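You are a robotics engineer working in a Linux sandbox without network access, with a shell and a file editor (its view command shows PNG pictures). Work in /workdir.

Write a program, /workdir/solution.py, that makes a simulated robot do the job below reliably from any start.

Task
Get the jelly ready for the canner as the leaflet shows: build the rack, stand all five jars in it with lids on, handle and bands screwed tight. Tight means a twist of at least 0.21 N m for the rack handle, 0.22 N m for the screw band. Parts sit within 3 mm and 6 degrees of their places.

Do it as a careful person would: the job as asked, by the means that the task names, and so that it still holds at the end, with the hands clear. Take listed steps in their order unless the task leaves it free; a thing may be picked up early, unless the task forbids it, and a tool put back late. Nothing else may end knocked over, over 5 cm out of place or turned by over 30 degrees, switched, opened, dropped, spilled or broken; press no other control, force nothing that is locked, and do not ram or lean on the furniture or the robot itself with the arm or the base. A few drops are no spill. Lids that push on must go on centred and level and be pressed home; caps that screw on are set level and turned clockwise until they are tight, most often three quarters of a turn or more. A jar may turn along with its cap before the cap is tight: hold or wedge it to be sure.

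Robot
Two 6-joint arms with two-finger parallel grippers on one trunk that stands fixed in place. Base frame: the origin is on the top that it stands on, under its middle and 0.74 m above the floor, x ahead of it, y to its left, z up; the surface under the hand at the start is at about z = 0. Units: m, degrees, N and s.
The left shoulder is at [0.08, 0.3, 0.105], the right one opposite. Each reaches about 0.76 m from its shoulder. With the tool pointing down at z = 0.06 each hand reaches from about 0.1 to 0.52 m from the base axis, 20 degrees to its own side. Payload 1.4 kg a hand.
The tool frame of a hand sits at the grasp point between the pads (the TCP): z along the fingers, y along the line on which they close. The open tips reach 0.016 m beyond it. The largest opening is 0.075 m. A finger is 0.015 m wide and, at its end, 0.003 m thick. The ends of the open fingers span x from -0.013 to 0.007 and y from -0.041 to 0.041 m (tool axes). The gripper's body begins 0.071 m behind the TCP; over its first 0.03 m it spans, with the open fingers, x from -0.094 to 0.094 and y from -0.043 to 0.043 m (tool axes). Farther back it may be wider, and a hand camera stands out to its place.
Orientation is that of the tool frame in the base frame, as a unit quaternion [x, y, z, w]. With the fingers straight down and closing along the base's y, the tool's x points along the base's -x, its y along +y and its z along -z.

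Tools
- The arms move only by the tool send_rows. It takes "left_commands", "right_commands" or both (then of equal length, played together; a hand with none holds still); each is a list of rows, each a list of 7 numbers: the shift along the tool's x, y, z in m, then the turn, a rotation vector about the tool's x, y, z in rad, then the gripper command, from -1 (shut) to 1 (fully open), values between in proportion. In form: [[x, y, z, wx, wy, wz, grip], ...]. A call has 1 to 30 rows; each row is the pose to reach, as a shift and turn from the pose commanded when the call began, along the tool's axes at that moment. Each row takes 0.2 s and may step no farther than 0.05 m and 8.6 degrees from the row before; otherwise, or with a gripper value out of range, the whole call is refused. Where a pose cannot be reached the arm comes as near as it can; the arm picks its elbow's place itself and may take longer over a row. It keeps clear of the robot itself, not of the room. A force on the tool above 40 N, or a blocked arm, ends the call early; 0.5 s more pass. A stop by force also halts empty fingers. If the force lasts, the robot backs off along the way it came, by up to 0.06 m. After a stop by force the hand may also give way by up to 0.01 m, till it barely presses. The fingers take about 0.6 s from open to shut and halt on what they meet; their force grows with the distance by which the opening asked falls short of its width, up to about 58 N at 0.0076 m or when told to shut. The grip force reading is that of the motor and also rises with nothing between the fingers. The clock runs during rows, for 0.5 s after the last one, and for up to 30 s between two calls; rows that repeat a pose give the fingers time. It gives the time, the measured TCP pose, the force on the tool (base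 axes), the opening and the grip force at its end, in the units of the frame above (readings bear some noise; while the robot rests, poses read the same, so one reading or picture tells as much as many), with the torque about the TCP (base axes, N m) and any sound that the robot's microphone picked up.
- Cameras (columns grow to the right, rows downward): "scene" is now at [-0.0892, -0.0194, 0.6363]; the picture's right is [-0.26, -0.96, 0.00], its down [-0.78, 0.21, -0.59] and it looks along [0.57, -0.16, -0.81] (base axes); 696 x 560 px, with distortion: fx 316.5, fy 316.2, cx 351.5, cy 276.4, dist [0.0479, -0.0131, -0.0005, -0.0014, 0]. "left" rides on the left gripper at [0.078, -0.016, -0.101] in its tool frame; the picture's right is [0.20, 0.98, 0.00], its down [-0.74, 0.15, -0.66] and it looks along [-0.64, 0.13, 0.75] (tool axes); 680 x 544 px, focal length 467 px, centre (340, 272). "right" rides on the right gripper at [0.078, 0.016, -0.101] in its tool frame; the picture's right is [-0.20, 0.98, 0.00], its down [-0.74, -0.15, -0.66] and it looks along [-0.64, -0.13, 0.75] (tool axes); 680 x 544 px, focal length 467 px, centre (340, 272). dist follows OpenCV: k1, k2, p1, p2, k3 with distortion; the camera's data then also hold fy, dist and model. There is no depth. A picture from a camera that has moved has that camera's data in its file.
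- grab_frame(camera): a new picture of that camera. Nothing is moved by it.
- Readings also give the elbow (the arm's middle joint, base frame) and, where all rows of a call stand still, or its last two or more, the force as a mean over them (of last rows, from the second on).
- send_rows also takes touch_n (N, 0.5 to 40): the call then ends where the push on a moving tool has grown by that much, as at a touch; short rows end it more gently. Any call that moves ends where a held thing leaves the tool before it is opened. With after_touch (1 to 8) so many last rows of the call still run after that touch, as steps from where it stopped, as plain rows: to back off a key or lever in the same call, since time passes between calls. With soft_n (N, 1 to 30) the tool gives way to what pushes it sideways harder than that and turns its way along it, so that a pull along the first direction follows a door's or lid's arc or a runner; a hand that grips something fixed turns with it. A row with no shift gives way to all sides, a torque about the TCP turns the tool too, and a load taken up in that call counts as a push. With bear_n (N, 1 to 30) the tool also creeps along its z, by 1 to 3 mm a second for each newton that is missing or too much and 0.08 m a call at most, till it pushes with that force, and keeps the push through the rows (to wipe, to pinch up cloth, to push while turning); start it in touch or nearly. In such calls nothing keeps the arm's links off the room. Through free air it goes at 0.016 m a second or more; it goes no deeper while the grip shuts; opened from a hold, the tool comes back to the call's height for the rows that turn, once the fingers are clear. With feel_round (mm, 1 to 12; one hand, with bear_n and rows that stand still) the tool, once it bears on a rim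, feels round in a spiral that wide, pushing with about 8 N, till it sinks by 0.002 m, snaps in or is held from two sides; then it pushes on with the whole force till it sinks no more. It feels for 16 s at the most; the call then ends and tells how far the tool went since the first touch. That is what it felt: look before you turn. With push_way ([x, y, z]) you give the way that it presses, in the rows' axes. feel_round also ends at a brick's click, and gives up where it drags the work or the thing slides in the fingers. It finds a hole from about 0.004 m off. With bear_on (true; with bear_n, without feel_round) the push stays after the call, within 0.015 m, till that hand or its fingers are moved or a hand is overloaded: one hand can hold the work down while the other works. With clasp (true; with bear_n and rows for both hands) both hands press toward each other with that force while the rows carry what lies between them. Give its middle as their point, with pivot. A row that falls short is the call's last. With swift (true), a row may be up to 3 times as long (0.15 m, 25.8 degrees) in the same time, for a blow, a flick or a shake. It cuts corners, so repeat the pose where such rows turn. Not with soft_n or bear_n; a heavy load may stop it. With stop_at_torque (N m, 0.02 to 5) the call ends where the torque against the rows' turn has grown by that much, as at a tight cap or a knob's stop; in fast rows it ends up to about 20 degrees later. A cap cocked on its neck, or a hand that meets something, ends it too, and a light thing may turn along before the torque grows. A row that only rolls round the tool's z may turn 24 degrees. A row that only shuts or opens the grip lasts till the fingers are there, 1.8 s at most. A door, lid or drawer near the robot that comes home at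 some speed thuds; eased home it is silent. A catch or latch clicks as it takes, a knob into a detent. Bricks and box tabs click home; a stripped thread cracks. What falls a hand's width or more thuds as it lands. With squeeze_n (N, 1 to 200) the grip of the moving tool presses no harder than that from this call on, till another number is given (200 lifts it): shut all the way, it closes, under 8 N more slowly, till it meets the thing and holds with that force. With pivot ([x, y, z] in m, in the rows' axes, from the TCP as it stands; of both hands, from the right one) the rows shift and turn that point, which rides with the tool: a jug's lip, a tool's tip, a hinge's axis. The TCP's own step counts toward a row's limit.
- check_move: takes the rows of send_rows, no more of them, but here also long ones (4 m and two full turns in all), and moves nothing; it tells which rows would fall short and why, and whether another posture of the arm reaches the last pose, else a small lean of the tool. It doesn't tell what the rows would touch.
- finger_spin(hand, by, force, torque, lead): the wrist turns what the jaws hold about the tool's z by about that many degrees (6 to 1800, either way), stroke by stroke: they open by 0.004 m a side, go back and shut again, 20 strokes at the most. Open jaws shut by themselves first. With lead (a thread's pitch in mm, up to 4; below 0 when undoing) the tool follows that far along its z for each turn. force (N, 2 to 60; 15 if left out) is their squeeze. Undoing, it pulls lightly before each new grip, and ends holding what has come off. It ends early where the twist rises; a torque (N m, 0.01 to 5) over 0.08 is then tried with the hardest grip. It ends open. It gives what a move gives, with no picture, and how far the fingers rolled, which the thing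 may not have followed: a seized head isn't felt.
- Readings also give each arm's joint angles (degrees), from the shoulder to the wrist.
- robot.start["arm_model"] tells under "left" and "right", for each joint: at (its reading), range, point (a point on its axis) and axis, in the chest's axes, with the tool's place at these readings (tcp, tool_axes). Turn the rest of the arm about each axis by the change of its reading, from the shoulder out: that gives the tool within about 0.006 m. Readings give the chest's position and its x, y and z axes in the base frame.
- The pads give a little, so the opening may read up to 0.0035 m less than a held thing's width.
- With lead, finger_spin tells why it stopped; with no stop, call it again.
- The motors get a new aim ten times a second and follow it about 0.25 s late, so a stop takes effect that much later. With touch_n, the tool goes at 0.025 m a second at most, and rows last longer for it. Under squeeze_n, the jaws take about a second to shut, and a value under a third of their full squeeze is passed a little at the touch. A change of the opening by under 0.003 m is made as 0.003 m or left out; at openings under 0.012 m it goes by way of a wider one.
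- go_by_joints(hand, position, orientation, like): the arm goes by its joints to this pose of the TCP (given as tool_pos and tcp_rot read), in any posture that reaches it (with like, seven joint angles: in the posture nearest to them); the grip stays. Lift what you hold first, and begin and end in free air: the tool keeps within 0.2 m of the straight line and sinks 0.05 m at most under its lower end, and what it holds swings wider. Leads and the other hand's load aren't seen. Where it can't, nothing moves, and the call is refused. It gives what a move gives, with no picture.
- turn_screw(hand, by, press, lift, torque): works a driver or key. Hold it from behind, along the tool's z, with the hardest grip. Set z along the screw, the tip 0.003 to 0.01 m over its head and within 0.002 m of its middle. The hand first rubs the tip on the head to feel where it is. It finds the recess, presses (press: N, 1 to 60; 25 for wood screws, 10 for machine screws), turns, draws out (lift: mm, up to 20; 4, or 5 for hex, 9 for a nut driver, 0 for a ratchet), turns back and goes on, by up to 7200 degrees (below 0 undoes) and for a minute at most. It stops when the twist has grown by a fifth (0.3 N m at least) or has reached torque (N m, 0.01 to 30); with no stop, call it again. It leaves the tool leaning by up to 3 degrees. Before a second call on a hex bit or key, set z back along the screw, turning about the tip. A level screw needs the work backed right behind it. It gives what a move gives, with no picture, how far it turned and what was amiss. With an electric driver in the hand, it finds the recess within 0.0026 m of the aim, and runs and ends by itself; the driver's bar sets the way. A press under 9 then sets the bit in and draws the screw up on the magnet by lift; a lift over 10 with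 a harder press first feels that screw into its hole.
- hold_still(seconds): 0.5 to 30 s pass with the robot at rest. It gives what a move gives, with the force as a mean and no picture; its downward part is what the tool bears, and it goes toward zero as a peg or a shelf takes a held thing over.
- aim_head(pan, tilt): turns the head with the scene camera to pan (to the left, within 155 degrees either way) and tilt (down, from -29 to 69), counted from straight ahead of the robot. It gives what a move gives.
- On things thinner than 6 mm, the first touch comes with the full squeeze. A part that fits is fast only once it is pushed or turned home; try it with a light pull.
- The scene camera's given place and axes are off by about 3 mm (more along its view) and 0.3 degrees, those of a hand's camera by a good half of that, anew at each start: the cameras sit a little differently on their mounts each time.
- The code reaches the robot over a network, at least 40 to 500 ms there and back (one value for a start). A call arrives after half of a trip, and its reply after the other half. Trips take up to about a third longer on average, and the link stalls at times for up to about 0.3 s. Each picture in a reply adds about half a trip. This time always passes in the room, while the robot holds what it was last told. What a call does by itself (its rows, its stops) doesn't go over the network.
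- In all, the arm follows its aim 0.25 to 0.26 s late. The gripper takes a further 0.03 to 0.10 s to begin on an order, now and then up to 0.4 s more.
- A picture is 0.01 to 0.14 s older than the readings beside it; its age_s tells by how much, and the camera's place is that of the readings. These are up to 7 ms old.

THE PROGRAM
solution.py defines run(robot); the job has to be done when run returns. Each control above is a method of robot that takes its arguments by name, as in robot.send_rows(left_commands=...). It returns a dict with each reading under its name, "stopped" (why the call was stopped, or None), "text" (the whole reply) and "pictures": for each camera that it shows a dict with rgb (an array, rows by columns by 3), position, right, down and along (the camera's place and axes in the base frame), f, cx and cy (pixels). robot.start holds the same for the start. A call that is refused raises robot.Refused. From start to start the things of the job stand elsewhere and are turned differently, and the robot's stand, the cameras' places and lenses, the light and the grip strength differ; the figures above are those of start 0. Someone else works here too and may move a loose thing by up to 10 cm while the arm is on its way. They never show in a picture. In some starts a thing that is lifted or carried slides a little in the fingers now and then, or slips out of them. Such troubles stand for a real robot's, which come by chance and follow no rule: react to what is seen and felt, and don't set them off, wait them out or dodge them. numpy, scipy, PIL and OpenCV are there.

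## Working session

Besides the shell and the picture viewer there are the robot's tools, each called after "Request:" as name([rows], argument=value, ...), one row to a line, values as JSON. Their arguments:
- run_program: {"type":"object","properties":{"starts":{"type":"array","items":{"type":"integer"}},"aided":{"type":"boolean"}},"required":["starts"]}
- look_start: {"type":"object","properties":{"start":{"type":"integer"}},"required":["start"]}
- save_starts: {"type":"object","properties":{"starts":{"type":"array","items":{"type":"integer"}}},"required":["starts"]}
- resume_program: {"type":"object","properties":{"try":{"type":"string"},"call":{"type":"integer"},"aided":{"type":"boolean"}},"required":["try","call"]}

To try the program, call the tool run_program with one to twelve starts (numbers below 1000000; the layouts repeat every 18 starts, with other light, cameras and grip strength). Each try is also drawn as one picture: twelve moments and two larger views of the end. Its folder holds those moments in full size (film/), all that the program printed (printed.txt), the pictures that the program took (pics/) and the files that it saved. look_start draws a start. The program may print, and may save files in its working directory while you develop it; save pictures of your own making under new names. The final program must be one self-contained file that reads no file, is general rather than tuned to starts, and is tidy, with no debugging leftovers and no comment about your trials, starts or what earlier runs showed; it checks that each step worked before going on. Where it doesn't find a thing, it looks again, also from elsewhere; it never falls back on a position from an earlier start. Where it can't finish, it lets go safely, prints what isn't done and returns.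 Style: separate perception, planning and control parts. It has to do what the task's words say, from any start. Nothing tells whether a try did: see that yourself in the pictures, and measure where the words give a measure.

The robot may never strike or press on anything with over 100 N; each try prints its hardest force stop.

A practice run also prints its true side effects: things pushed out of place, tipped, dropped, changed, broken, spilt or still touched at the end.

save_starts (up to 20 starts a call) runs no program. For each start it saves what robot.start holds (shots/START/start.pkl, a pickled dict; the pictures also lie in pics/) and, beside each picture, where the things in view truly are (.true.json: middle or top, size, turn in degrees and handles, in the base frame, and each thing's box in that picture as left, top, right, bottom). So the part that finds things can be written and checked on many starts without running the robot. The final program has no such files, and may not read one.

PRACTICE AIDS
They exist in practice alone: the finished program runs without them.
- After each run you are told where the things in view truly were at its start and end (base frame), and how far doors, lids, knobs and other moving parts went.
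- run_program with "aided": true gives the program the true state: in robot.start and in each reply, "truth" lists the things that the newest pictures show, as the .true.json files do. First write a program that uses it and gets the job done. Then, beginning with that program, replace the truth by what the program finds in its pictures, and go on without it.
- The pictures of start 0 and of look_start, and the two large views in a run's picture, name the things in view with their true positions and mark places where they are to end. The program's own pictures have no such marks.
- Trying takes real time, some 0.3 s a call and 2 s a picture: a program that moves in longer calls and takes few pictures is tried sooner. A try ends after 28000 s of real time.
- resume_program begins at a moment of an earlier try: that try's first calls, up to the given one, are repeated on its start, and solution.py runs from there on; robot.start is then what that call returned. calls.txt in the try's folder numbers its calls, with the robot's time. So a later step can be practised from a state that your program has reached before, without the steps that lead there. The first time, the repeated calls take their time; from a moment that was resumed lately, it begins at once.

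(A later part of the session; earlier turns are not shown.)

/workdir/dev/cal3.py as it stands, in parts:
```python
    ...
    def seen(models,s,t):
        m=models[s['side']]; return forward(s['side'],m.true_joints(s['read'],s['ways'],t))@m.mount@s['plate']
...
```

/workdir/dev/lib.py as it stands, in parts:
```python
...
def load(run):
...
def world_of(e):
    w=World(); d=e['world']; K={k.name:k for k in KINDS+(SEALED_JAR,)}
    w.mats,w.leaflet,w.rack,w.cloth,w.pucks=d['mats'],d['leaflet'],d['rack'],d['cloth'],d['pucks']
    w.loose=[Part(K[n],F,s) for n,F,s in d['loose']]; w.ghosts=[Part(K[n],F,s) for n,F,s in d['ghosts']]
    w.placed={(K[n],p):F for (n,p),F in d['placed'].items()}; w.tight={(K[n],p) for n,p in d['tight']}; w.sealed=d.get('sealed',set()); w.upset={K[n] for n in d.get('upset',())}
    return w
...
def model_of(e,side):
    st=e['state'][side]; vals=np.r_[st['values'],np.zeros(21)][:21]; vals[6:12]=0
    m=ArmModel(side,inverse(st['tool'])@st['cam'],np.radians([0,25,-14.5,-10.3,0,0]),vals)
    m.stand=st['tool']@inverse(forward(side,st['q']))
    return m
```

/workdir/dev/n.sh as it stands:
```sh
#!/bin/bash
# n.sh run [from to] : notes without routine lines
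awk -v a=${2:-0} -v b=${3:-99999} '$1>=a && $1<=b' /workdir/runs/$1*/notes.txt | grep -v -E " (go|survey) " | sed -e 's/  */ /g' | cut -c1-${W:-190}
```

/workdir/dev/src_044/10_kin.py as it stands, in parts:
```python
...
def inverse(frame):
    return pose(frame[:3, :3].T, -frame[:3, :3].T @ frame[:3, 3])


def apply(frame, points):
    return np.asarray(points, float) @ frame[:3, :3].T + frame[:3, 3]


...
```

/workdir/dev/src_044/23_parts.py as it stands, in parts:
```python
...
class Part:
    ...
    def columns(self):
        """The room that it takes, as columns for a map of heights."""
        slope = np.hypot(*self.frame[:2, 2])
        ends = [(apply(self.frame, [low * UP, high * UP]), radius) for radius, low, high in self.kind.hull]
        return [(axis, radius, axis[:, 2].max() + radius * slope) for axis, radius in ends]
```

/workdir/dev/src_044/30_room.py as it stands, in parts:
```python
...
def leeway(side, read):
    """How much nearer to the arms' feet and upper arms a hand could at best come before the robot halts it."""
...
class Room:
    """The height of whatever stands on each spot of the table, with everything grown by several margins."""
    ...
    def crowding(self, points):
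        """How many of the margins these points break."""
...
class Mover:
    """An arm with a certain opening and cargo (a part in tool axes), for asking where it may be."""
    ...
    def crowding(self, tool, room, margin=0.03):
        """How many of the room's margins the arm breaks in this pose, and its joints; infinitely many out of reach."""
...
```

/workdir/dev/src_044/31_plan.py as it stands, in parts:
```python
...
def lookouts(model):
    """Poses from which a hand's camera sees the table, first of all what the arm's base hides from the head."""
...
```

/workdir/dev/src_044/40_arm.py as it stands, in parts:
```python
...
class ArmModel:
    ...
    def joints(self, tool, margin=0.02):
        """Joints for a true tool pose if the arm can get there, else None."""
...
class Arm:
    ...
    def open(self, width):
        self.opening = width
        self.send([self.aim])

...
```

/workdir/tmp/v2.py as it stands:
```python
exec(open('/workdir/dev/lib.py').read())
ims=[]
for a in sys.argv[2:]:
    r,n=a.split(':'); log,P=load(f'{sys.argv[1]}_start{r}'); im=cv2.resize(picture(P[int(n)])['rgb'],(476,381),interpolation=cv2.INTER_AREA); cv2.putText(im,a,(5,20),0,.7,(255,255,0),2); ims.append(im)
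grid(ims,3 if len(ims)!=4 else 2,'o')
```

Request:
run_program(starts=[112,113,114,115,116,117,118,119,120,121,123,127], aided=true)

```text
start 112: the program ran to its end; ended at 3246 s after 1657 calls; force stops 0; side effects: none; picture: runs/044_start112/film.png
truly, at the start (base frame, m): canning rack plate middle [0.356, -0.132, 0.026], turned -90.0 degrees; rack spacer middle [0.498, -0.215, 0.013], turned -44.0 degrees; jar divider middle [0.406, -0.425, 0.015], turned -90.0 degrees; small jelly jar middle [0.497, 0.236, 0.039], turned 167.0 degrees; flat jar lid middle [0.404, 0.059, 0.019], turned -88.0 degrees; small jelly jar middle [0.494, 0.114, 0.039], turned -90.0 degrees; flat jar lid middle [0.324, 0.232, 0.019], turned -88.0 degrees; small jelly jar middle [0.487, 0.036, 0.039], turned 109.0 degrees; flat jar lid middle [0.326, 0.144, 0.019], turned -88.0 degrees; small jelly jar middle [0.399, 0.235, 0.039], turned -88.0 degrees; flat jar lid middle [0.329, 0.056, 0.019], turned -88.0 degrees; small jelly jar middle [0.417, 0.132, 0.039], turned 177.0 degrees; flat jar lid middle [0.249, 0.23, 0.019], turned -88.0 degrees; screw band middle [0.094, 0.027, 0.007], turned -166.0 degrees; screw band middle [0.064, 0.156, 0.007], turned 142.0 degrees; screw band middle [0.254, -0.302, 0.015], turned -34.0 degrees
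truly, at the end (base frame, m): canning rack plate middle [0.35, -0.111, 0.026], turned -107.0 degrees; rack spacer middle [0.349, -0.111, 0.019], turned -38.0 degrees; jar divider middle [0.354, -0.105, 0.039], turned -35.0 degrees; small jelly jar middle [0.388, -0.056, 0.037], turned -67.0 degrees; flat jar lid middle [0.352, -0.176, 0.067], turned -9.0 degrees; small jelly jar middle [0.413, -0.13, 0.037], turned 72.0 degrees; flat jar lid middle [0.289, -0.133, 0.068], turned 158.0 degrees; small jelly jar middle [0.351, -0.176, 0.037], turned 110.0 degrees; flat jar lid middle [0.413, -0.13, 0.067], turned 113.0 degrees; small jelly jar middle [0.312, -0.058, 0.037], turned -157.0 degrees; flat jar lid middle [0.388, -0.057, 0.067], turned 138.0 degrees; small jelly jar middle [0.289, -0.133, 0.037], turned 156.0 degrees; flat jar lid middle [0.313, -0.057, 0.067], turned 75.0 degrees; rack handle middle [0.35, -0.111, 0.102], turned 129.0 degrees; screw band middle [0.351, -0.176, 0.064], turned 18.0 degrees; screw band middle [0.388, -0.056, 0.064], turned -60.0 degrees
Setback: the left arm was stopped: stopped in row 4 (left hand): the held thing left the tool; the commanded pose is now the measured one.
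Setback: the hand doesn't get to the band.
Setback: no band is within reach.
Setback: no band is within reach.
Setback: no band is within reach.
Setback: no band is within reach.
Setback: no band is within reach.
Setback: no band is within reach.
Setback: no band is within reach.
Setback: no band is within reach.
CAP ['1 band(s) not in the rack']
t=3246 calls=1657 pics=442 real=5187 cpu=271

start 113: the program ran to its end; ended at 2930 s after 1701 calls; force stops 0; side effects: none; picture: runs/044_start113/film.png
truly, at the start (base frame, m): canning rack plate middle [0.358, 0.164, 0.026], turned -84.0 degrees; rack spacer middle [0.502, 0.064, 0.013], turned 107.0 degrees; jar divider middle [0.406, -0.125, 0.015], turned -90.0 degrees; small jelly jar middle [0.509, 0.556, 0.039], turned -12.0 degrees; flat jar lid middle [0.397, 0.377, 0.019], turned -90.0 degrees; small jelly jar middle [0.486, 0.449, 0.039], turned -169.0 degrees; flat jar lid middle [0.322, 0.553, 0.019], turned -90.0 degrees; small jelly jar middle [0.493, 0.348, 0.039], turned -43.0 degrees; flat jar lid middle [0.322, 0.465, 0.019], turned -90.0 degrees; small jelly jar middle [0.397, 0.553, 0.039], turned -90.0 degrees; flat jar lid middle [0.322, 0.377, 0.019], turned -90.0 degrees; small jelly jar middle [0.389, 0.438, 0.039], turned 179.0 degrees; flat jar lid middle [0.247, 0.553, 0.019], turned -90.0 degrees; rack handle middle [0.335, -0.258, 0.016], turned -133.0 degrees; screw band middle [0.061, 0.549, 0.007], turned 25.0 degrees; screw band middle [0.238, 0.333, 0.015], turned 34.0 degrees
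truly, at the end (base frame, m): canning rack plate middle [0.353, 0.17, 0.026], turned -34.0 degrees; rack spacer middle [0.353, 0.17, 0.019], turned 135.0 degrees; jar divider middle [0.356, 0.175, 0.039], turned -35.0 degrees; small jelly jar middle [0.319, 0.228, 0.054], turned -112.0 degrees; flat jar lid middle [0.39, 0.225, 0.067], turned -160.0 degrees; small jelly jar middle [0.416, 0.152, 0.037], turned 90.0 degrees; flat jar lid middle [0.291, 0.146, 0.067], turned 100.0 degrees; small jelly jar middle [0.391, 0.224, 0.037], turned -63.0 degrees; flat jar lid middle [0.353, 0.103, 0.067], turned 143.0 degrees; small jelly jar middle [0.291, 0.147, 0.037], turned 147.0 degrees; flat jar lid middle [0.416, 0.153, 0.067], turned 118.0 degrees; small jelly jar middle [0.352, 0.103, 0.037], turned 88.0 degrees; rack handle middle [0.353, 0.17, 0.102], turned -78.0 degrees; screw band middle [0.416, 0.152, 0.064], turned 177.0 degrees; screw band middle [0.391, 0.224, 0.064], turned -32.0 degrees; screw band middle [0.352, 0.103, 0.064], turned 54.0 degrees
Setback: the spacer lies otherwise than it seemed to.
Setback: the left arm was stopped: stopped in row 7 (left hand): the held thing left the tool; the commanded pose is now the measured one.
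Setback: the sealed jar is not where it was.
Setback: the sealed jar is not where it was.
Setback: the sealed jar is not where it was.
Setback: the sealed jar is not where it was.
Setback: no sealed jar is within reach.
Setback: no sealed jar is within reach.
Setback: no sealed jar is within reach.
Setback: no sealed jar is within reach.
CAP ['1 sealed jar(s) not in the rack']
t=2930 calls=1701 pics=433 real=5170 cpu=262

start 114: the program ran to its end; ended at 2859 s after 1646 calls; force stops 0; side effects: none; picture: runs/044_start114/film.png
truly, at the start (base frame, m): canning rack plate middle [0.385, -0.144, 0.026], turned 3.0 degrees; rack spacer middle [0.365, -0.265, 0.009], turned 2.0 degrees; jar divider middle [0.406, -0.425, 0.015], turned -90.0 degrees; small jelly jar middle [0.506, 0.262, 0.039], turned -103.0 degrees; flat jar lid middle [0.397, 0.077, 0.019], turned -90.0 degrees; small jelly jar middle [0.523, 0.179, 0.036], turned 20.0 degrees; flat jar lid middle [0.322, 0.253, 0.019], turned -90.0 degrees; small jelly jar middle [0.484, 0.038, 0.039], turned -143.0 degrees; flat jar lid middle [0.322, 0.165, 0.019], turned -90.0 degrees; small jelly jar middle [0.388, 0.252, 0.039], turned -164.0 degrees; flat jar lid middle [0.322, 0.077, 0.019], turned -90.0 degrees; small jelly jar middle [0.435, 0.145, 0.039], turned -89.0 degrees; flat jar lid middle [0.247, 0.253, 0.019], turned -90.0 degrees; rack handle middle [0.474, -0.557, 0.021], turned 179.0 degrees; screw band middle [0.256, 0.087, 0.015], turned -7.0 degrees; screw band middle [0.137, 0.122, 0.007], turned 86.0 degrees
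truly, at the end (base frame, m): canning rack plate middle [0.38, -0.125, 0.026], turned -11.0 degrees; rack spacer middle [0.38, -0.125, 0.019], turned 48.0 degrees; jar divider middle [0.386, -0.123, 0.039], turned -83.0 degrees; small jelly jar middle [0.444, -0.117, 0.037], turned 105.0 degrees; flat jar lid middle [0.407, -0.185, 0.067], turned 38.0 degrees; small jelly jar middle [0.408, -0.184, 0.037], turned -104.0 degrees; flat jar lid middle [0.445, -0.118, 0.067], turned -176.0 degrees; small jelly jar middle [0.322, -0.092, 0.037], turned 150.0 degrees; flat jar lid middle [0.323, -0.093, 0.067], turned 70.0 degrees; small jelly jar middle [0.393, -0.059, 0.037], turned -46.0 degrees; flat jar lid middle [0.394, -0.06, 0.067], turned -157.0 degrees; small jelly jar middle [0.333, -0.169, 0.037], turned -113.0 degrees; flat jar lid middle [0.332, -0.169, 0.068], turned -126.0 degrees; rack handle middle [0.38, -0.125, 0.102], turned 122.0 degrees; screw band middle [0.444, -0.117, 0.064], turned 123.0 degrees; screw band middle [0.408, -0.184, 0.064], turned -143.0 degrees
Setback: the right arm finds no free way.
Setback: the left arm finds no free way.
Setback: the lid doesn't sit well.
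Setback: the lid doesn't sit well.
Setback: no band is within reach.
Setback: no band is within reach.
Setback: no band is within reach.
Setback: no band is within reach.
Setback: no band is within reach.
Setback: no band is within reach.
CAP ['1 band(s) not in the rack']
t=2859 calls=1646 pics=429 real=4850 cpu=289

start 115: the program ran to its end; ended at 2326 s after 1172 calls; force stops 0; side effects: none; picture: runs/044_start115/film.png
truly, at the start (base frame, m): canning rack plate middle [0.303, -0.18, 0.026], turned 105.0 degrees; rack spacer middle [0.5, -0.215, 0.013], turned -22.0 degrees; jar divider middle [0.406, -0.475, 0.015], turned -90.0 degrees; small jelly jar middle [0.472, 0.203, 0.039], turned -90.0 degrees; flat jar lid middle [0.397, 0.027, 0.019], turned -90.0 degrees; small jelly jar middle [0.524, 0.118, 0.036], turned -106.0 degrees; flat jar lid middle [0.322, 0.203, 0.019], turned -90.0 degrees; small jelly jar middle [0.484, -0.074, 0.031], turned 70.0 degrees; flat jar lid middle [0.322, 0.115, 0.019], turned -90.0 degrees; small jelly jar middle [0.397, 0.203, 0.039], turned -90.0 degrees; flat jar lid middle [0.322, 0.027, 0.019], turned -90.0 degrees; small jelly jar middle [0.397, 0.115, 0.039], turned -90.0 degrees; flat jar lid middle [0.247, 0.203, 0.019], turned -90.0 degrees; screw band middle [0.149, 0.153, 0.007], turned -24.0 degrees; screw band middle [0.205, 0.024, 0.013], turned -78.0 degrees; screw band middle [0.145, -0.412, 0.007], turned 9.0 degrees
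truly, at the end (base frame, m): canning rack plate middle [0.304, -0.18, 0.026], turned 104.0 degrees; rack spacer middle [0.304, -0.18, 0.019], turned 1.0 degrees; jar divider middle [0.308, -0.175, 0.039], turned -41.0 degrees; small jelly jar middle [0.365, -0.206, 0.037], turned 124.0 degrees; flat jar lid middle [0.27, -0.123, 0.067], turned -92.0 degrees; small jelly jar middle [0.349, -0.131, 0.037], turned 137.0 degrees; flat jar lid middle [0.239, -0.196, 0.068], turned 33.0 degrees; small jelly jar middle [0.306, -0.251, 0.053], turned -142.0 degrees; small jelly jar middle [0.271, -0.122, 0.037], turned 152.0 degrees; flat jar lid middle [0.349, -0.132, 0.067], turned -97.0 degrees; small jelly jar middle [0.238, -0.196, 0.037], turned -138.0 degrees; rack handle middle [0.304, -0.18, 0.102], turned -61.0 degrees; screw band middle [0.321, -0.262, 0.073], turned -128.0 degrees; screw band middle [0.271, -0.122, 0.064], turned -175.0 degrees; screw band middle [0.365, -0.206, 0.064], turned -14.0 degrees; screw band middle [0.349, -0.131, 0.064], turned 90.0 degrees
Setback: the spacer lies otherwise than it seemed to.
Setback: a pose is out of the right arm's reach.
Setback: a pose is out of the right arm's reach.
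Setback: the right arm was stopped: stopped in row 6 (right hand): the held thing left the tool; the commanded pose is now the measured one.
Setback: the sealed jar lies otherwise than it seemed to.
Setback: the sealed jar lies otherwise than it seemed to.
Setback: the sealed jar lies otherwise than it seemed to.
Setback: no sealed jar is within reach.
Setback: the sealed jar is not where it was.
Setback: the sealed jar is not where it was.
CAP ['1 band(s) not in the rack', '1 sealed jar(s) not in the rack']
t=2325 calls=1172 pics=264 real=4206 cpu=229

start 116: the program ran to its end; ended at 2284 s after 1294 calls; force stops 0; side effects: none; picture: runs/044_start116/film.png
truly, at the start (base frame, m): canning rack plate middle [0.345, 0.257, 0.026], turned -93.0 degrees; rack spacer middle [0.504, 0.241, 0.013], turned -130.0 degrees; jar divider middle [0.393, 0.016, 0.015], turned -100.0 degrees; small jelly jar middle [0.472, 0.653, 0.039], turned -90.0 degrees; flat jar lid middle [0.397, 0.477, 0.019], turned -90.0 degrees; small jelly jar middle [0.472, 0.565, 0.039], turned -90.0 degrees; flat jar lid middle [0.322, 0.653, 0.019], turned -90.0 degrees; small jelly jar middle [0.497, 0.396, 0.031], turned -101.0 degrees; flat jar lid middle [0.322, 0.565, 0.019], turned -90.0 degrees; small jelly jar middle [0.397, 0.653, 0.039], turned -90.0 degrees; flat jar lid middle [0.322, 0.477, 0.019], turned -90.0 degrees; small jelly jar middle [0.397, 0.565, 0.039], turned -90.0 degrees; flat jar lid middle [0.247, 0.653, 0.019], turned -90.0 degrees; rack handle middle [0.495, -0.14, 0.064], turned -87.0 degrees; screw band middle [0.13, 0.478, 0.007], turned -138.0 degrees; screw band middle [0.236, 0.441, 0.015], turned -131.0 degrees
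truly, at the end (base frame, m): canning rack plate middle [0.345, 0.266, 0.026], turned -101.0 degrees; rack spacer middle [0.345, 0.266, 0.019], turned 121.0 degrees; jar divider middle [0.351, 0.265, 0.039], turned -101.0 degrees; small jelly jar middle [0.284, 0.24, 0.037], turned -118.0 degrees; flat jar lid middle [0.377, 0.326, 0.067], turned -144.0 degrees; small jelly jar middle [0.31, 0.151, 0.028], turned -56.0 degrees; flat jar lid middle [0.284, 0.239, 0.068], turned -135.0 degrees; small jelly jar middle [0.411, 0.254, 0.037], turned -134.0 degrees; flat jar lid middle [0.353, 0.2, 0.067], turned 133.0 degrees; small jelly jar middle [0.352, 0.2, 0.037], turned -135.0 degrees; flat jar lid middle [0.412, 0.255, 0.067], turned -177.0 degrees; small jelly jar middle [0.378, 0.325, 0.037], turned -129.0 degrees; flat jar lid middle [0.329, 0.176, 0.03], turned -28.0 degrees; rack handle middle [0.345, 0.266, 0.102], turned -30.0 degrees; screw band middle [0.327, 0.173, 0.031], turned 160.0 degrees; screw band middle [0.363, 0.247, 0.058], turned 39.0 degrees
Setback: the band doesn't sit well.
Setback: the band is not where it was.
Setback: the band has swivelled in the fingers.
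Setback: the left arm was stopped: stopped in row 6 (left hand): the held thing left the tool; the commanded pose is now the measured one.
Setback: the place for the band is out of reach.
Setback: the left arm was stopped: stopped in row 5 (left hand): the held thing left the tool; the commanded pose is now the measured one.
Setback: no sealed jar is within reach.
Setback: no sealed jar is within reach.
Setback: no sealed jar is within reach.
Setback: no sealed jar is within reach.
CAP ['1 band(s) not in the rack', '1 sealed jar(s) not in the rack']
t=2284 calls=1294 pics=281 real=4557 cpu=347

start 117: the program ran to its end; ended at 3194 s after 1617 calls; force stops 0; side effects: none; picture: runs/044_start117/film.png
truly, at the start (base frame, m): canning rack plate middle [0.303, -0.149, 0.026], turned -80.0 degrees; rack spacer middle [0.456, -0.262, 0.009], turned -5.0 degrees; jar divider middle [0.406, -0.425, 0.015], turned -90.0 degrees; small jelly jar middle [0.469, 0.273, 0.039], turned -79.0 degrees; flat jar lid middle [0.397, 0.077, 0.019], turned -90.0 degrees; small jelly jar middle [0.526, 0.159, 0.036], turned -31.0 degrees; flat jar lid middle [0.322, 0.253, 0.019], turned -90.0 degrees; small jelly jar middle [0.474, -0.036, 0.031], turned 99.0 degrees; flat jar lid middle [0.322, 0.165, 0.019], turned -90.0 degrees; small jelly jar middle [0.397, 0.253, 0.039], turned -90.0 degrees; flat jar lid middle [0.322, 0.077, 0.019], turned -90.0 degrees; small jelly jar middle [0.397, 0.165, 0.039], turned -90.0 degrees; flat jar lid middle [0.247, 0.253, 0.019], turned -90.0 degrees; rack handle middle [0.332, -0.557, 0.018], turned -153.0 degrees; screw band middle [0.103, 0.109, 0.007], turned -139.0 degrees; screw band middle [0.203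, 0.034, 0.011], turned -82.0 degrees
truly, at the end (base frame, m): canning rack plate middle [0.367, -0.129, 0.026], turned -94.0 degrees; rack spacer middle [0.367, -0.128, 0.019], turned -18.0 degrees; jar divider middle [0.373, -0.129, 0.039], turned -94.0 degrees; small jelly jar middle [0.432, -0.133, 0.037], turned -168.0 degrees; flat jar lid middle [0.308, -0.164, 0.068], turned -114.0 degrees; small jelly jar middle [0.384, -0.192, 0.037], turned 142.0 degrees; flat jar lid middle [0.432, -0.134, 0.067], turned 142.0 degrees; small jelly jar middle [0.39, -0.068, 0.037], turned -51.0 degrees; flat jar lid middle [0.318, -0.086, 0.067], turned 62.0 degrees; small jelly jar middle [0.317, -0.086, 0.037], turned 133.0 degrees; flat jar lid middle [0.39, -0.068, 0.067], turned 111.0 degrees; small jelly jar middle [0.309, -0.163, 0.037], turned -112.0 degrees; flat jar lid middle [0.383, -0.192, 0.067], turned -133.0 degrees; rack handle middle [0.367, -0.129, 0.102], turned 153.0 degrees; screw band middle [0.432, -0.133, 0.064], turned 68.0 degrees; screw band middle [0.39, -0.068, 0.064], turned 43.0 degrees
Setback: the left arm finds no free way.
Setback: the lid doesn't sit well.
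Setback: the lid or its place doesn't show.
Setback: no band is within reach.
Setback: no band is within reach.
Setback: no band is within reach.
Setback: no band is within reach.
Setback: no band is within reach.
Setback: no band is within reach.
Setback: no band is within reach.
CAP ['1 band(s) not in the rack']
t=3193 calls=1617 pics=409 real=5195 cpu=281

start 118: the program ran to its end; ended at 2334 s after 1442 calls; force stops 0; side effects: none; picture: runs/044_start118/film.png
truly, at the start (base frame, m): canning rack plate middle [0.382, -0.161, 0.026], turned -93.0 degrees; rack spacer middle [0.439, -0.304, 0.013], turned 128.0 degrees; jar divider middle [0.406, -0.475, 0.015], turned -90.0 degrees; small jelly jar middle [0.472, 0.203, 0.039], turned -90.0 degrees; flat jar lid middle [0.397, 0.027, 0.019], turned -90.0 degrees; small jelly jar middle [0.488, 0.087, 0.039], turned -66.0 degrees; flat jar lid middle [0.322, 0.203, 0.019], turned -90.0 degrees; small jelly jar middle [0.488, -0.004, 0.039], turned -159.0 degrees; flat jar lid middle [0.322, 0.115, 0.019], turned -90.0 degrees; small jelly jar middle [0.397, 0.203, 0.039], turned -90.0 degrees; flat jar lid middle [0.322, 0.027, 0.019], turned -90.0 degrees; small jelly jar middle [0.397, 0.115, 0.039], turned -90.0 degrees; flat jar lid middle [0.247, 0.203, 0.019], turned -90.0 degrees; rack handle middle [0.39, -0.629, 0.013], turned -91.0 degrees; screw band middle [0.045, 0.137, 0.007], turned 159.0 degrees; screw band middle [0.123, 0.035, 0.007], turned 126.0 degrees
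truly, at the end (base frame, m): canning rack plate middle [0.379, -0.154, 0.026], turned -98.0 degrees; rack spacer middle [0.379, -0.154, 0.019], turned 146.0 degrees; jar divider middle [0.382, -0.147, 0.039], turned -26.0 degrees; small jelly jar middle [0.407, -0.095, 0.037], turned -36.0 degrees; flat jar lid middle [0.407, -0.096, 0.067], turned 33.0 degrees; small jelly jar middle [0.319, -0.184, 0.037], turned -90.0 degrees; flat jar lid middle [0.444, -0.164, 0.067], turned 12.0 degrees; small jelly jar middle [0.391, -0.22, 0.037], turned -55.0 degrees; flat jar lid middle [0.392, -0.219, 0.067], turned 138.0 degrees; small jelly jar middle [0.445, -0.164, 0.037], turned -10.0 degrees; flat jar lid middle [0.333, -0.106, 0.067], turned -149.0 degrees; small jelly jar middle [0.332, -0.106, 0.037], turned -165.0 degrees; flat jar lid middle [0.319, -0.185, 0.067], turned -158.0 degrees; rack handle middle [0.379, -0.154, 0.102], turned -135.0 degrees; screw band middle [0.319, -0.184, 0.064], turned 173.0 degrees; screw band middle [0.391, -0.22, 0.064], turned -119.0 degrees
Setback: the jar doesn't go into its place.
Setback: a pose is out of the right arm's reach.
Setback: the hand doesn't get to the band.
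The rack is built and all five jars are sealed.
t=2334 calls=1442 pics=282 real=4593 cpu=195

start 119: the program ran to its end; ended at 2171 s after 1196 calls; force stops 0; side effects: none; picture: runs/044_start119/film.png
truly, at the start (base frame, m): canning rack plate middle [0.347, -0.164, 0.026], turned -94.0 degrees; rack spacer middle [0.471, -0.304, 0.013], turned -176.0 degrees; jar divider middle [0.406, -0.475, 0.015], turned -90.0 degrees; small jelly jar middle [0.472, 0.203, 0.039], turned -90.0 degrees; flat jar lid middle [0.397, 0.027, 0.019], turned -90.0 degrees; small jelly jar middle [0.505, 0.107, 0.039], turned -84.0 degrees; flat jar lid middle [0.322, 0.203, 0.019], turned -90.0 degrees; small jelly jar middle [0.502, 0.017, 0.039], turned 89.0 degrees; flat jar lid middle [0.322, 0.115, 0.019], turned -90.0 degrees; small jelly jar middle [0.397, 0.203, 0.039], turned -90.0 degrees; flat jar lid middle [0.322, 0.027, 0.019], turned -90.0 degrees; small jelly jar middle [0.397, 0.115, 0.039], turned -90.0 degrees; flat jar lid middle [0.247, 0.203, 0.019], turned -90.0 degrees; rack handle middle [0.42, -0.627, 0.013], turned -103.0 degrees; screw band middle [0.122, 0.028, 0.007], turned -136.0 degrees; screw band middle [0.252, 0.132, 0.015], turned 130.0 degrees
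truly, at the end (base frame, m): canning rack plate middle [0.346, -0.164, 0.026], turned -96.0 degrees; rack spacer middle [0.346, -0.164, 0.019], turned -150.0 degrees; jar divider middle [0.349, -0.158, 0.039], turned -25.0 degrees; small jelly jar middle [0.412, -0.17, 0.037], turned 12.0 degrees; flat jar lid middle [0.411, -0.17, 0.067], turned 80.0 degrees; small jelly jar middle [0.375, -0.103, 0.037], turned 99.0 degrees; flat jar lid middle [0.36, -0.228, 0.067], turned -145.0 degrees; small jelly jar middle [0.287, -0.197, 0.037], turned 66.0 degrees; flat jar lid middle [0.299, -0.118, 0.067], turned -29.0 degrees; small jelly jar middle [0.36, -0.229, 0.037], turned -106.0 degrees; flat jar lid middle [0.375, -0.104, 0.067], turned 100.0 degrees; small jelly jar middle [0.299, -0.118, 0.037], turned -6.0 degrees; flat jar lid middle [0.287, -0.197, 0.067], turned -159.0 degrees; rack handle middle [0.346, -0.164, 0.102], turned -138.0 degrees; screw band middle [0.375, -0.103, 0.064], turned -15.0 degrees; screw band middle [0.287, -0.197, 0.064], turned -21.0 degrees
The rack is built and all five jars are sealed.
t=2171 calls=1196 pics=236 real=4345 cpu=167

start 120: the program ran to its end; ended at 2277 s after 1266 calls; force stops 0; side effects: none; picture: runs/044_start120/film.png
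truly, at the start (base frame, m): canning rack plate middle [0.3, 0.02, 0.026], turned -90.0 degrees; rack spacer middle [0.452, 0.012, 0.013], turned 37.0 degrees; jar divider middle [0.356, -0.275, 0.015], turned -90.0 degrees; small jelly jar middle [0.422, 0.403, 0.039], turned -90.0 degrees; flat jar lid middle [0.347, 0.227, 0.019], turned -90.0 degrees; small jelly jar middle [0.422, 0.315, 0.039], turned -90.0 degrees; flat jar lid middle [0.272, 0.403, 0.019], turned -90.0 degrees; small jelly jar middle [0.435, 0.201, 0.039], turned -62.0 degrees; flat jar lid middle [0.272, 0.315, 0.019], turned -90.0 degrees; small jelly jar middle [0.347, 0.403, 0.039], turned -90.0 degrees; flat jar lid middle [0.272, 0.227, 0.019], turned -90.0 degrees; small jelly jar middle [0.347, 0.315, 0.039], turned -90.0 degrees; rack handle middle [0.421, -0.41, 0.018], turned -83.0 degrees; screw band middle [0.153, 0.278, 0.013], turned -61.0 degrees; screw band middle [0.182, 0.195, 0.015], turned 57.0 degrees; screw band middle [0.102, -0.154, 0.007], turned -113.0 degrees
truly, at the end (base frame, m): canning rack plate middle [0.3, 0.022, 0.026], turned -90.0 degrees; rack spacer middle [0.3, 0.022, 0.019], turned -13.0 degrees; jar divider middle [0.303, 0.029, 0.039], turned -19.0 degrees; small jelly jar middle [0.32, -0.041, 0.037], turned 149.0 degrees; flat jar lid middle [0.323, 0.086, 0.067], turned -108.0 degrees; small jelly jar middle [0.367, 0.02, 0.037], turned -69.0 degrees; flat jar lid middle [0.368, 0.02, 0.067], turned -72.0 degrees; small jelly jar middle [0.246, 0.062, 0.037], turned -152.0 degrees; flat jar lid middle [0.32, -0.041, 0.067], turned 134.0 degrees; small jelly jar middle [0.323, 0.085, 0.037], turned -95.0 degrees; flat jar lid middle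 [0.248, -0.018, 0.067], turned 102.0 degrees; small jelly jar middle [0.247, -0.017, 0.037], turned 108.0 degrees; flat jar lid middle [0.247, 0.062, 0.067], turned 60.0 degrees; rack handle middle [0.3, 0.022, 0.102], turned 149.0 degrees; screw band middle [0.367, 0.02, 0.064], turned 117.0 degrees; screw band middle [0.247, -0.017, 0.064], turned 149.0 degrees
Setback: the right arm was stopped: stopped in row 4 (right hand): the held thing left the tool; the commanded pose is now the measured one.
The rack is built and all five jars are sealed.
t=2277 calls=1266 pics=239 real=4543 cpu=164

start 121: the program ran to its end; ended at 3228 s after 1614 calls; force stops 0; side effects: none; picture: runs/044_start121/film.png
truly, at the start (base frame, m): canning rack plate middle [0.35, -0.13, 0.026], turned -90.0 degrees; rack spacer middle [0.493, -0.05, 0.013], turned 115.0 degrees; jar divider middle [0.406, -0.425, 0.015], turned -90.0 degrees; small jelly jar middle [0.523, 0.265, 0.037], turned -10.0 degrees; flat jar lid middle [0.397, 0.077, 0.019], turned -90.0 degrees; small jelly jar middle [0.472, 0.165, 0.039], turned -90.0 degrees; flat jar lid middle [0.322, 0.253, 0.019], turned -90.0 degrees; small jelly jar middle [0.466, 0.033, 0.039], turned -5.0 degrees; flat jar lid middle [0.322, 0.165, 0.019], turned -90.0 degrees; small jelly jar middle [0.389, 0.237, 0.039], turned 161.0 degrees; flat jar lid middle [0.322, 0.077, 0.019], turned -90.0 degrees; small jelly jar middle [0.397, 0.165, 0.039], turned -90.0 degrees; flat jar lid middle [0.247, 0.253, 0.019], turned -90.0 degrees; screw band middle [0.146, 0.02, 0.007], turned -145.0 degrees; screw band middle [0.164, 0.219, 0.007], turned -147.0 degrees; screw band middle [0.247, -0.337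, 0.015], turned -90.0 degrees
truly, at the end (base frame, m): canning rack plate middle [0.348, -0.123, 0.026], turned -88.0 degrees; rack spacer middle [0.348, -0.122, 0.019], turned 113.0 degrees; jar divider middle [0.349, -0.116, 0.039], turned -15.0 degrees; small jelly jar middle [0.415, -0.119, 0.037], turned 137.0 degrees; flat jar lid middle [0.295, -0.164, 0.067], turned -141.0 degrees; small jelly jar middle [0.373, -0.185, 0.037], turned 120.0 degrees; flat jar lid middle [0.415, -0.12, 0.067], turned 81.0 degrees; small jelly jar middle [0.295, -0.163, 0.037], turned -39.0 degrees; flat jar lid middle [0.291, -0.088, 0.067], turned 64.0 degrees; small jelly jar middle [0.363, -0.059, 0.037], turned -85.0 degrees; flat jar lid middle [0.363, -0.06, 0.067], turned -166.0 degrees; small jelly jar middle [0.291, -0.088, 0.037], turned 164.0 degrees; flat jar lid middle [0.372, -0.185, 0.067], turned -113.0 degrees; rack handle middle [0.348, -0.123, 0.102], turned 38.0 degrees; screw band middle [0.363, -0.059, 0.064], turned 62.0 degrees; screw band middle [0.295, -0.163, 0.064], turned -147.0 degrees
Setback: the spacer lies otherwise than it seemed to.
Setback: the handle doesn't sit well.
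Setback: the handle is not where it was.
Setback: the handle is not where it was.
Setback: the handle doesn't go into its place.
Setback: the jar is not where it was.
The rack is built and all five jars are sealed.
t=3228 calls=1614 pics=324 real=5530 cpu=259

start 123: the program ran to its end; ended at 2212 s after 1326 calls; force stops 0; side effects: none; picture: runs/044_start123/film.png
truly, at the start (base frame, m): canning rack plate middle [0.322, 0.055, 0.026], turned -107.0 degrees; rack spacer middle [0.496, 0.069, 0.013], turned -45.0 degrees; jar divider middle [0.406, -0.225, 0.015], turned -90.0 degrees; small jelly jar middle [0.493, 0.461, 0.039], turned -79.0 degrees; flat jar lid middle [0.399, 0.279, 0.019], turned -90.0 degrees; small jelly jar middle [0.492, 0.356, 0.039], turned -69.0 degrees; flat jar lid middle [0.324, 0.454, 0.019], turned -90.0 degrees; small jelly jar middle [0.474, 0.279, 0.039], turned -90.0 degrees; flat jar lid middle [0.324, 0.366, 0.019], turned -90.0 degrees; small jelly jar middle [0.399, 0.455, 0.039], turned -90.0 degrees; flat jar lid middle [0.324, 0.278, 0.019], turned -90.0 degrees; small jelly jar middle [0.399, 0.367, 0.039], turned -90.0 degrees; flat jar lid middle [0.249, 0.454, 0.019], turned -90.0 degrees; rack handle middle [0.486, -0.337, 0.064], turned -90.0 degrees; screw band middle [0.202, 0.374, 0.013], turned -79.0 degrees; screw band middle [0.216, 0.236, 0.012], turned -133.0 degrees
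truly, at the end (base frame, m): canning rack plate middle [0.326, 0.063, 0.026], turned -96.0 degrees; rack spacer middle [0.326, 0.063, 0.019], turned -67.0 degrees; jar divider middle [0.329, 0.07, 0.039], turned -25.0 degrees; small jelly jar middle [0.278, 0.111, 0.037], turned -149.0 degrees; flat jar lid middle [0.267, 0.03, 0.067], turned 124.0 degrees; small jelly jar middle [0.391, 0.056, 0.037], turned 151.0 degrees; flat jar lid middle [0.279, 0.111, 0.067], turned 8.0 degrees; small jelly jar middle [0.338, 0.0, 0.037], turned 164.0 degrees; flat jar lid middle [0.356, 0.124, 0.067], turned -129.0 degrees; small jelly jar middle [0.267, 0.031, 0.037], turned 161.0 degrees; flat jar lid middle [0.339, 0.0, 0.067], turned 120.0 degrees; small jelly jar middle [0.356, 0.124, 0.037], turned -120.0 degrees; flat jar lid middle [0.392, 0.056, 0.067], turned -141.0 degrees; rack handle middle [0.326, 0.063, 0.102], turned -4.0 degrees; screw band middle [0.267, 0.031, 0.064], turned -29.0 degrees; screw band middle [0.356, 0.124, 0.064], turned 84.0 degrees
Setback: the divider doesn't sit well.
Setback: the lid doesn't sit well.
The rack is built and all five jars are sealed.
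t=2212 calls=1326 pics=248 real=4405 cpu=168

start 127: the program ran to its end; ended at 2484 s after 1455 calls; force stops 0; side effects: none; picture: runs/044_start127/film.png
truly, at the start (base frame, m): canning rack plate middle [0.372, 0.178, 0.026], turned -161.0 degrees; rack spacer middle [0.378, 0.031, 0.009], turned -1.0 degrees; jar divider middle [0.406, -0.125, 0.015], turned -90.0 degrees; small jelly jar middle [0.505, 0.567, 0.039], turned 130.0 degrees; flat jar lid middle [0.397, 0.377, 0.019], turned -90.0 degrees; small jelly jar middle [0.486, 0.477, 0.039], turned 59.0 degrees; flat jar lid middle [0.322, 0.553, 0.019], turned -90.0 degrees; small jelly jar middle [0.472, 0.377, 0.039], turned -90.0 degrees; flat jar lid middle [0.322, 0.465, 0.019], turned -90.0 degrees; small jelly jar middle [0.397, 0.553, 0.039], turned -90.0 degrees; flat jar lid middle [0.322, 0.377, 0.019], turned -90.0 degrees; small jelly jar middle [0.397, 0.465, 0.039], turned -90.0 degrees; flat jar lid middle [0.247, 0.553, 0.019], turned -90.0 degrees; rack handle middle [0.433, -0.268, 0.016], turned -108.0 degrees; screw band middle [0.25, 0.431, 0.015], turned 164.0 degrees; screw band middle [0.254, 0.352, 0.015], turned -176.0 degrees
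truly, at the end (base frame, m): canning rack plate middle [0.375, 0.175, 0.026], turned -160.0 degrees; rack spacer middle [0.375, 0.175, 0.019], turned -110.0 degrees; jar divider middle [0.381, 0.175, 0.039], turned -88.0 degrees; small jelly jar middle [0.319, 0.214, 0.037], turned 58.0 degrees; flat jar lid middle [0.32, 0.214, 0.067], turned -54.0 degrees; small jelly jar middle [0.441, 0.179, 0.037], turned -167.0 degrees; flat jar lid middle [0.398, 0.113, 0.067], turned 163.0 degrees; small jelly jar middle [0.398, 0.112, 0.037], turned -152.0 degrees; flat jar lid middle [0.392, 0.237, 0.067], turned -157.0 degrees; small jelly jar middle [0.323, 0.135, 0.037], turned -20.0 degrees; flat jar lid middle [0.323, 0.136, 0.067], turned -145.0 degrees; small jelly jar middle [0.392, 0.238, 0.037], turned 144.0 degrees; flat jar lid middle [0.441, 0.18, 0.067], turned -29.0 degrees; rack handle middle [0.375, 0.175, 0.102], turned -168.0 degrees; screw band middle [0.323, 0.135, 0.064], turned 34.0 degrees; screw band middle [0.398, 0.112, 0.064], turned -63.0 degrees
Setback: the divider doesn't sit well.
Setback: the left arm was stopped: stopped in row 16 (left hand): the held thing left the tool; the commanded pose is now the measured one.
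Setback: the sealed jar lies otherwise than it seemed to.
The rack is built and all five jars are sealed.
t=2484 calls=1455 pics=295 real=4736 cpu=239
```

```bash
cd /workdir; for s in 112 114 117; do echo == $s; grep -E "HOP band|SETBACK" runs/044_start$s*/notes.txt | cut -c1-150 | head -14;  grep survey runs/044_start$s*/notes.txt | sed -n '1p;$p' | cut -c1-260; done
```

```text
== 112
  713 #372 p86 SETBACK the left arm was stopped: stopped in row 4 (left hand): the held thing left the tool; the commanded pose is now the measured on
 1156 #582 p135 HOP band right grip0 lean-0 from (258,-300,8.0 t0) to 0 (311,-56,62.0 t0) cost 0.2 q[  0  -2  40 -38   0   0]
 1382 #709 p157 HOP band right grip0 lean-0 from (223,-483,8.0 t0) to 3 (416,-131,62.0 t0) cost 0.4 q[-49   8  29 -37   0   1]
 1618 #840 p180 HOP band right grip0 lean-0 from (98,27,0.0 t0) to 2 (351,-178,62.0 t0) cost 1.7 q[ 76  16  22 -38   0  96]
 1894 #1002 p207 HOP band right grip0 lean-10 from (69,154,0.0 t0) to 1 (288,-133,62.0 t0) cost 4.4 q[ 80  37  -7 -33  -9 110]
 1908 #1009 p209 SETBACK the hand doesn't get to the band close_on:2158 < seize:2170 < take:2196 < install:2567 < attempt:2739
 1926 #1016 p210 HOP band left grip0 lean-10 from (67,158,2.7 t0) to None (175,-11,0.0 t0) cost 4.9 q[-78  -4  46 -33   3 -18]
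 1963 #1032 p214 HOP band right grip0 lean10 from (175,-11,0.0 t0) to 4 (388,-55,62.0 t0) cost 1.8 q[ 68  13  24 -47   0  -2]
 2377 #1261 p268 SETBACK no band is within reach install:2563 < attempt:2739
 2487 #1315 p292 SETBACK no band is within reach install:2563 < attempt:2739
 2630 #1375 p318 SETBACK no band is within reach install:2563 < attempt:2739
 2740 #1429 p342 SETBACK no band is within reach install:2563 < attempt:2739
 2883 #1489 p368 SETBACK no band is within reach install:2563 < attempt:2739
 2992 #1543 p392 SETBACK no band is within reach install:2563 < attempt:2739
   15 #5 p1 survey j(405,235) j(421,132) j(503,237) j(501,115) j(490,37) b(69,154) b(98,27) b(258,-300) b(223,-483) h_(410,-548) d(406,-426) l(254,229) l(334,56) l(408,58) l(331,144) l(329,231) s(502,-213)
 3246 #1657 p442 survey 
== 114
  190 #90 p40 SETBACK the right arm finds no free way go:2130 < take:2194 < install:2567 < attempt:2739
  787 #429 p106 SETBACK the left arm finds no free way go:2130 < take:2194 < install:2567 < attempt:2739
 1131 #610 p146 SETBACK the lid doesn't sit well check_seat:2595 < install:2573 < attempt:2739
 1248 #677 p161 HOP band right grip0 lean-0 from (241,-476,8.0 t0) to 2 (324,-91,62.0 t0) cost 0.4 q[-44  10  27 -37   0  -4]
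 1489 #839 p193 HOP band right grip0 lean-0 from (258,-313,8.0 t0) to 1 (393,-57,62.0 t0) cost 1.4 q[ -3  -2  40 -38   0  -3]
 1704 #978 p217 HOP band right grip0 lean-0 from (142,122,0.0 t0) to 4 (409,-179,62.0 t0) cost 1.5 q[ 75  46 -25 -21   0  45]
 1728 #994 p222 SETBACK the lid doesn't sit well offer:2352 < put_in:2369 < install:2572 < attempt:2739
 1788 #1029 p229 HOP band right grip0 lean-10 from (160,-15,0.0 t0) to 4 (410,-185,62.0 t0) cost 1.8 q[ 71  30   4 -24   0   1]
 1979 #1147 p250 HOP band right grip0 lean10 from (260,86,8.0 t0) to 0 (446,-115,62.0 t0) cost 1.9 q[ 62  39 -16 -33   0   2]
 2328 #1373 p305 SETBACK no band is within reach install:2563 < attempt:2739
 2422 #1426 p329 SETBACK no band is within reach install:2563 < attempt:2739
 2548 #1483 p355 SETBACK no band is within reach install:2563 < attempt:2739
 2642 #1536 p379 SETBACK no band is within reach install:2563 < attempt:2739
 2766 #1593 p405 SETBACK no band is within reach install:2563 < attempt:2739
   14 #5 p1 survey j(441,145) j(394,252) j(480,36) j(513,262) j(526,179) b(260,86) b(142,122) b(258,-313) b(241,-476) h_(481,-565) d(399,-426) l(403,76) l(327,164) l(328,253) l(252,253) l(327,77) s_(368,-267)
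 2859 #1646 p429 survey 
== 117
  799 #403 p92 SETBACK the left arm finds no free way go:2130 < take:2194 < install:2567 < attempt:2739
 1206 #601 p133 SETBACK the lid doesn't sit well check_seat:2595 < install:2573 < attempt:2739
 1247 #623 p141 SETBACK the lid or its place doesn't show aim_at:2285 < offer:2347 < put_in:2369 < install:2572 < attempt:2739
 1428 #705 p159 HOP band right grip0 lean-0 from (243,-331,8.0 t0) to 1 (313,-86,62.0 t0) cost 0.3 q[-10  -4  42 -38   0   0]
 1696 #850 p185 HOP band right grip0 lean-0 from (217,-495,8.0 t0) to 3 (383,-190,62.0 t0) cost 0.9 q[-51   9  28 -37   0  -1]
 1929 #979 p208 HOP band right grip0 lean10 from (195,36,8.0 t0) to 0 (391,-66,62.0 t0) cost 1.8 q[ 68  23   9 -42   0  -2]
 2194 #1139 p234 HOP band right grip0 lean10 from (97,112,0.0 t0) to 4 (431,-131,62.0 t0) cost 3.1 q[ 83  34  -6 -31  10  73]
 2524 #1320 p277 SETBACK no band is within reach install:2563 < attempt:2739
 2619 #1367 p298 SETBACK no band is within reach install:2563 < attempt:2739
 2748 #1419 p321 SETBACK no band is within reach install:2563 < attempt:2739
 2843 #1466 p342 SETBACK no band is within reach install:2563 < attempt:2739
 2971 #1518 p365 SETBACK no band is within reach install:2563 < attempt:2739
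 3066 #1565 p386 SETBACK no band is within reach install:2563 < attempt:2739
 3193 #1617 p409 SETBACK no band is within reach install:2563 < attempt:2739
   15 #5 p1 survey j(466,-28) j(391,168) j(389,256) j(516,163) j(461,276) b(195,36) b(97,112) b(243,-331) b(217,-495) h_(327,-549) d(399,-418) l(316,168) l(316,255) l(316,80) l(241,255) l(390,81) s_(449,-255)
 3193 #1617 p409 survey 
```

```bash
cd /workdir; cat > tmp/fb.py <<'EOF'
exec(open('/workdir/dev/lib.py').read())
for s in sys.argv[1:]:
    log,P=load('044_start'+s); seen={}
    for n,e in enumerate(P):
        if e is None or not e.get('truth'): continue
        for t in e['truth']:
            if 'band' in t['name'] and t['centre'][2]<0.03: seen.setdefault(tuple(np.round(np.array(t['centre'])*100).astype(int)),[]).append((n,e['cam'][0]))
    print(s,{tuple(int(x) for x in k):(len(v),v[:4]) for k,v in seen.items()})
EOF
python3 tmp/fb.py 112 114 117; python3 - <<'EOF'
import glob,cv2,numpy as np,os
ims=[]
for s in (112,114,117):
    fs=sorted([f for f in glob.glob(f'/workdir/runs/044_start{s}*/pics/*scene.png')],key=lambda f:int(os.path.basename(f).split('_')[0]))
    ims.append(cv2.imread(fs[1]))
ims.append(cv2.imread(fs[0]))
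cv2.imwrite('/workdir/tmp/o.png',np.vstack([np.hstack(ims[:2]),np.hstack(ims[2:])]))
EOF
```

```text
112 {(9, 3, 1): (182, [(1, 's'), (2, 'l'), (3, 'l'), (4, 'l')]), (6, 16, 1): (212, [(1, 's'), (2, 'l'), (3, 'l'), (4, 'l')]), (25, -30, 2): (14, [(104, 'r'), (105, 'r'), (106, 'r'), (124, 'l')]), (13, -40, 1): (42, [(104, 'r'), (105, 'r'), (106, 'r'), (124, 'l')]), (22, -49, 2): (8, [(124, 'l'), (125, 'l'), (126, 'l'), (127, 'l')]), (18, -1, 1): (3, [(214, 's'), (215, 'r'), (216, 'r')])}
114 {(26, 9, 2): (252, [(1, 's'), (2, 'l'), (3, 'l'), (4, 'l')]), (14, 12, 1): (219, [(1, 's'), (2, 'l'), (3, 'l'), (4, 'l')]), (26, -31, 2): (41, [(49, 's'), (50, 'r'), (51, 'r'), (52, 'r')]), (24, -48, 2): (17, [(111, 's'), (112, 'r'), (113, 'r'), (114, 'r')]), (13, -37, 1): (12, [(112, 'r'), (113, 'r'), (114, 'r'), (115, 'r')]), (16, -1, 3): (1, [(223, 'r')]), (16, -2, 1): (8, [(224, 's'), (225, 'r'), (226, 'r'), (227, 'r')])}
117 {(10, 11, 1): (236, [(1, 's'), (2, 'l'), (3, 'l'), (4, 'l')]), (20, 3, 1): (207, [(1, 's'), (2, 'l'), (3, 'l'), (4, 'l')]), (25, -34, 2): (21, [(80, 's'), (81, 'r'), (82, 'r'), (83, 'r')]), (13, -40, 1): (22, [(80, 's'), (83, 'r'), (84, 'r'), (85, 'r')]), (22, -50, 2): (7, [(80, 's'), (97, 's'), (100, 'r'), (101, 'r')])}
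```

View /workdir/tmp/o.png

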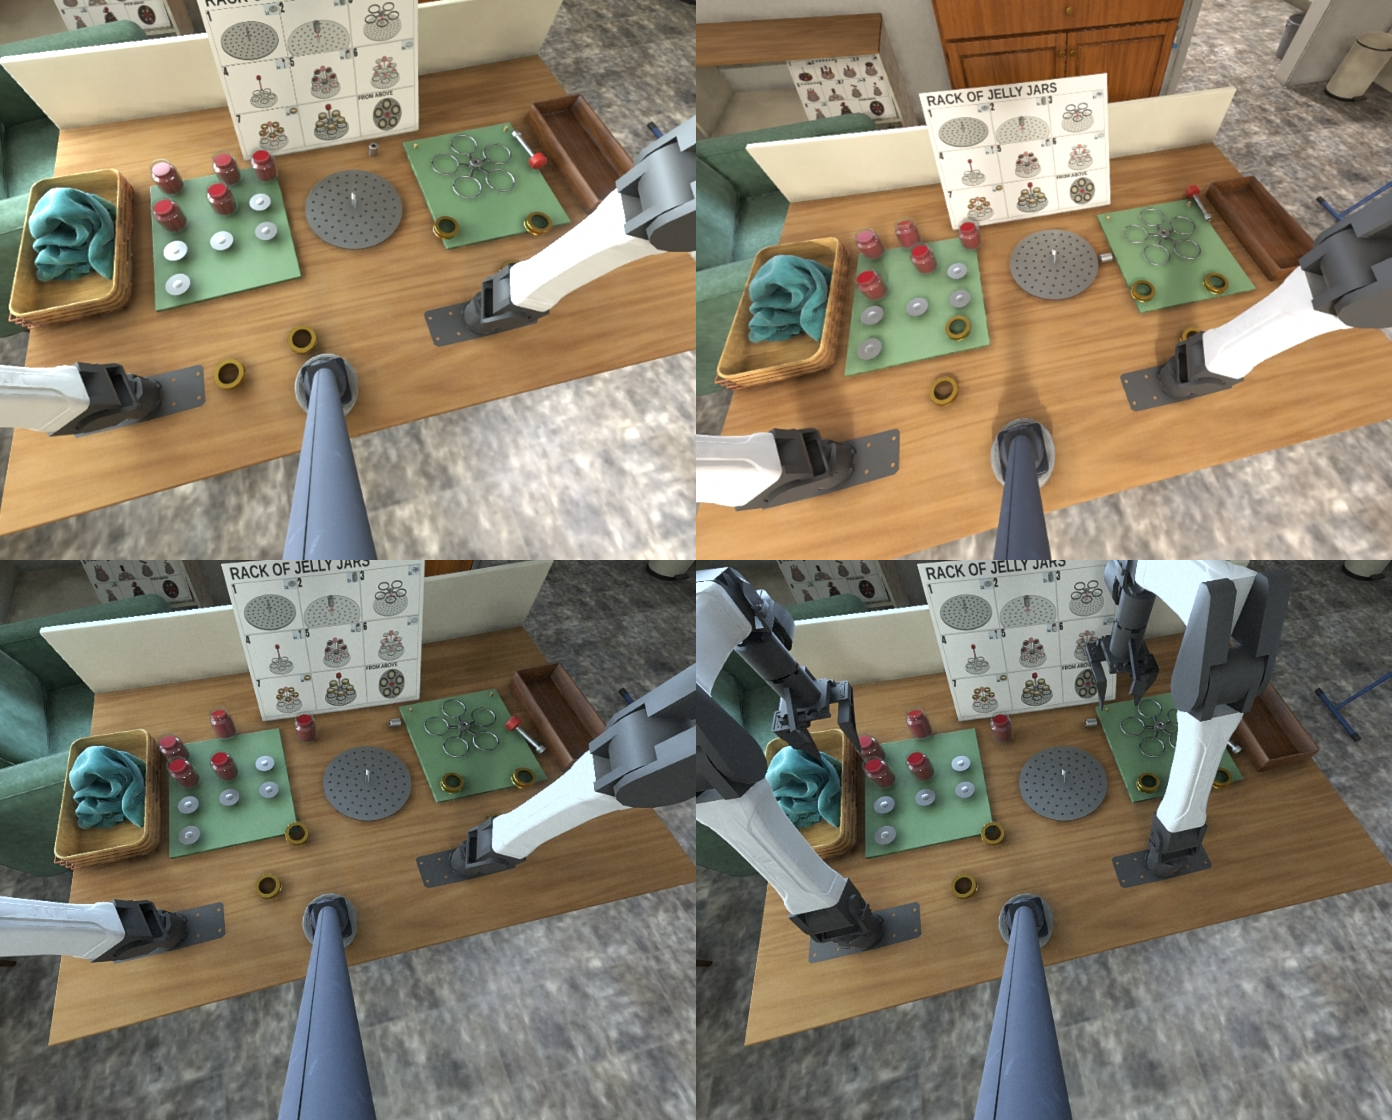

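```bash
cd /workdir; cat > tmp/lk.py <<'EOF'
exec(open('/workdir/dev/lib.py').read())
for s in ('112','114','117'):
    log,P=load('044_start'+s); e=P[30]; m=model_of(e,'right'); w=world_of(e); room=Room(w.columns())
    for t in lookouts(m):
        v=t@m.mount; p=apply(inverse(v),[.13,-.40,0.007]); q=m.joints(t)
        print(s,(t[:3,3]*1e3).round(),Mover(m,.075).crowding(t,room)[0],round(1e3*leeway('right',q-m.offset)),(p[:2]/p[2]*467+(340,272)).round())
EOF
python3 tmp/lk.py; W=150 dev/n.sh 044_start117 150 330 | grep -E "survey|go " | cut -c1-110 | head -20; python3 tmp/v2.py 044 117:17 117:18 117:19 117:20 117:21 117:22
```

```text
112 [ 165. -482.  150.] 0 49 [ 324. -143.]
112 [ 269. -318.  150.] 0 50 [  26. -218.]
112 [ 195. -139.  150.] 0 50 [-345. -836.]
112 [ 230. -594.  200.] 0 112 [ -341. -3936.]
112 [ 399. -330.  200.] 0 113 [ -9313. -17323.]
112 [279. -40. 200.] 0 113 [1449. 2105.]
114 [ 175. -499.  150.] 0 56 [ 311. -224.]
114 [ 289. -320.  150.] 0 57 [ -20. -314.]
114 [ 208. -124.  150.] 0 55 [ -503. -1125.]
114 [ 230. -594.  200.] 0 109 [ -358. -4052.]
114 [ 399. -330.  200.] 0 109 [-10395. -19244.]
114 [279. -40. 200.] 0 109 [1438. 2081.]
117 [ 230. -594.  200.] 0 107 [ -240. -3382.]
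117 [ 399. -330.  200.] 0 107 [ -5607. -10601.]
117 [279. -40. 200.] 0 106 [1508. 2208.]
```

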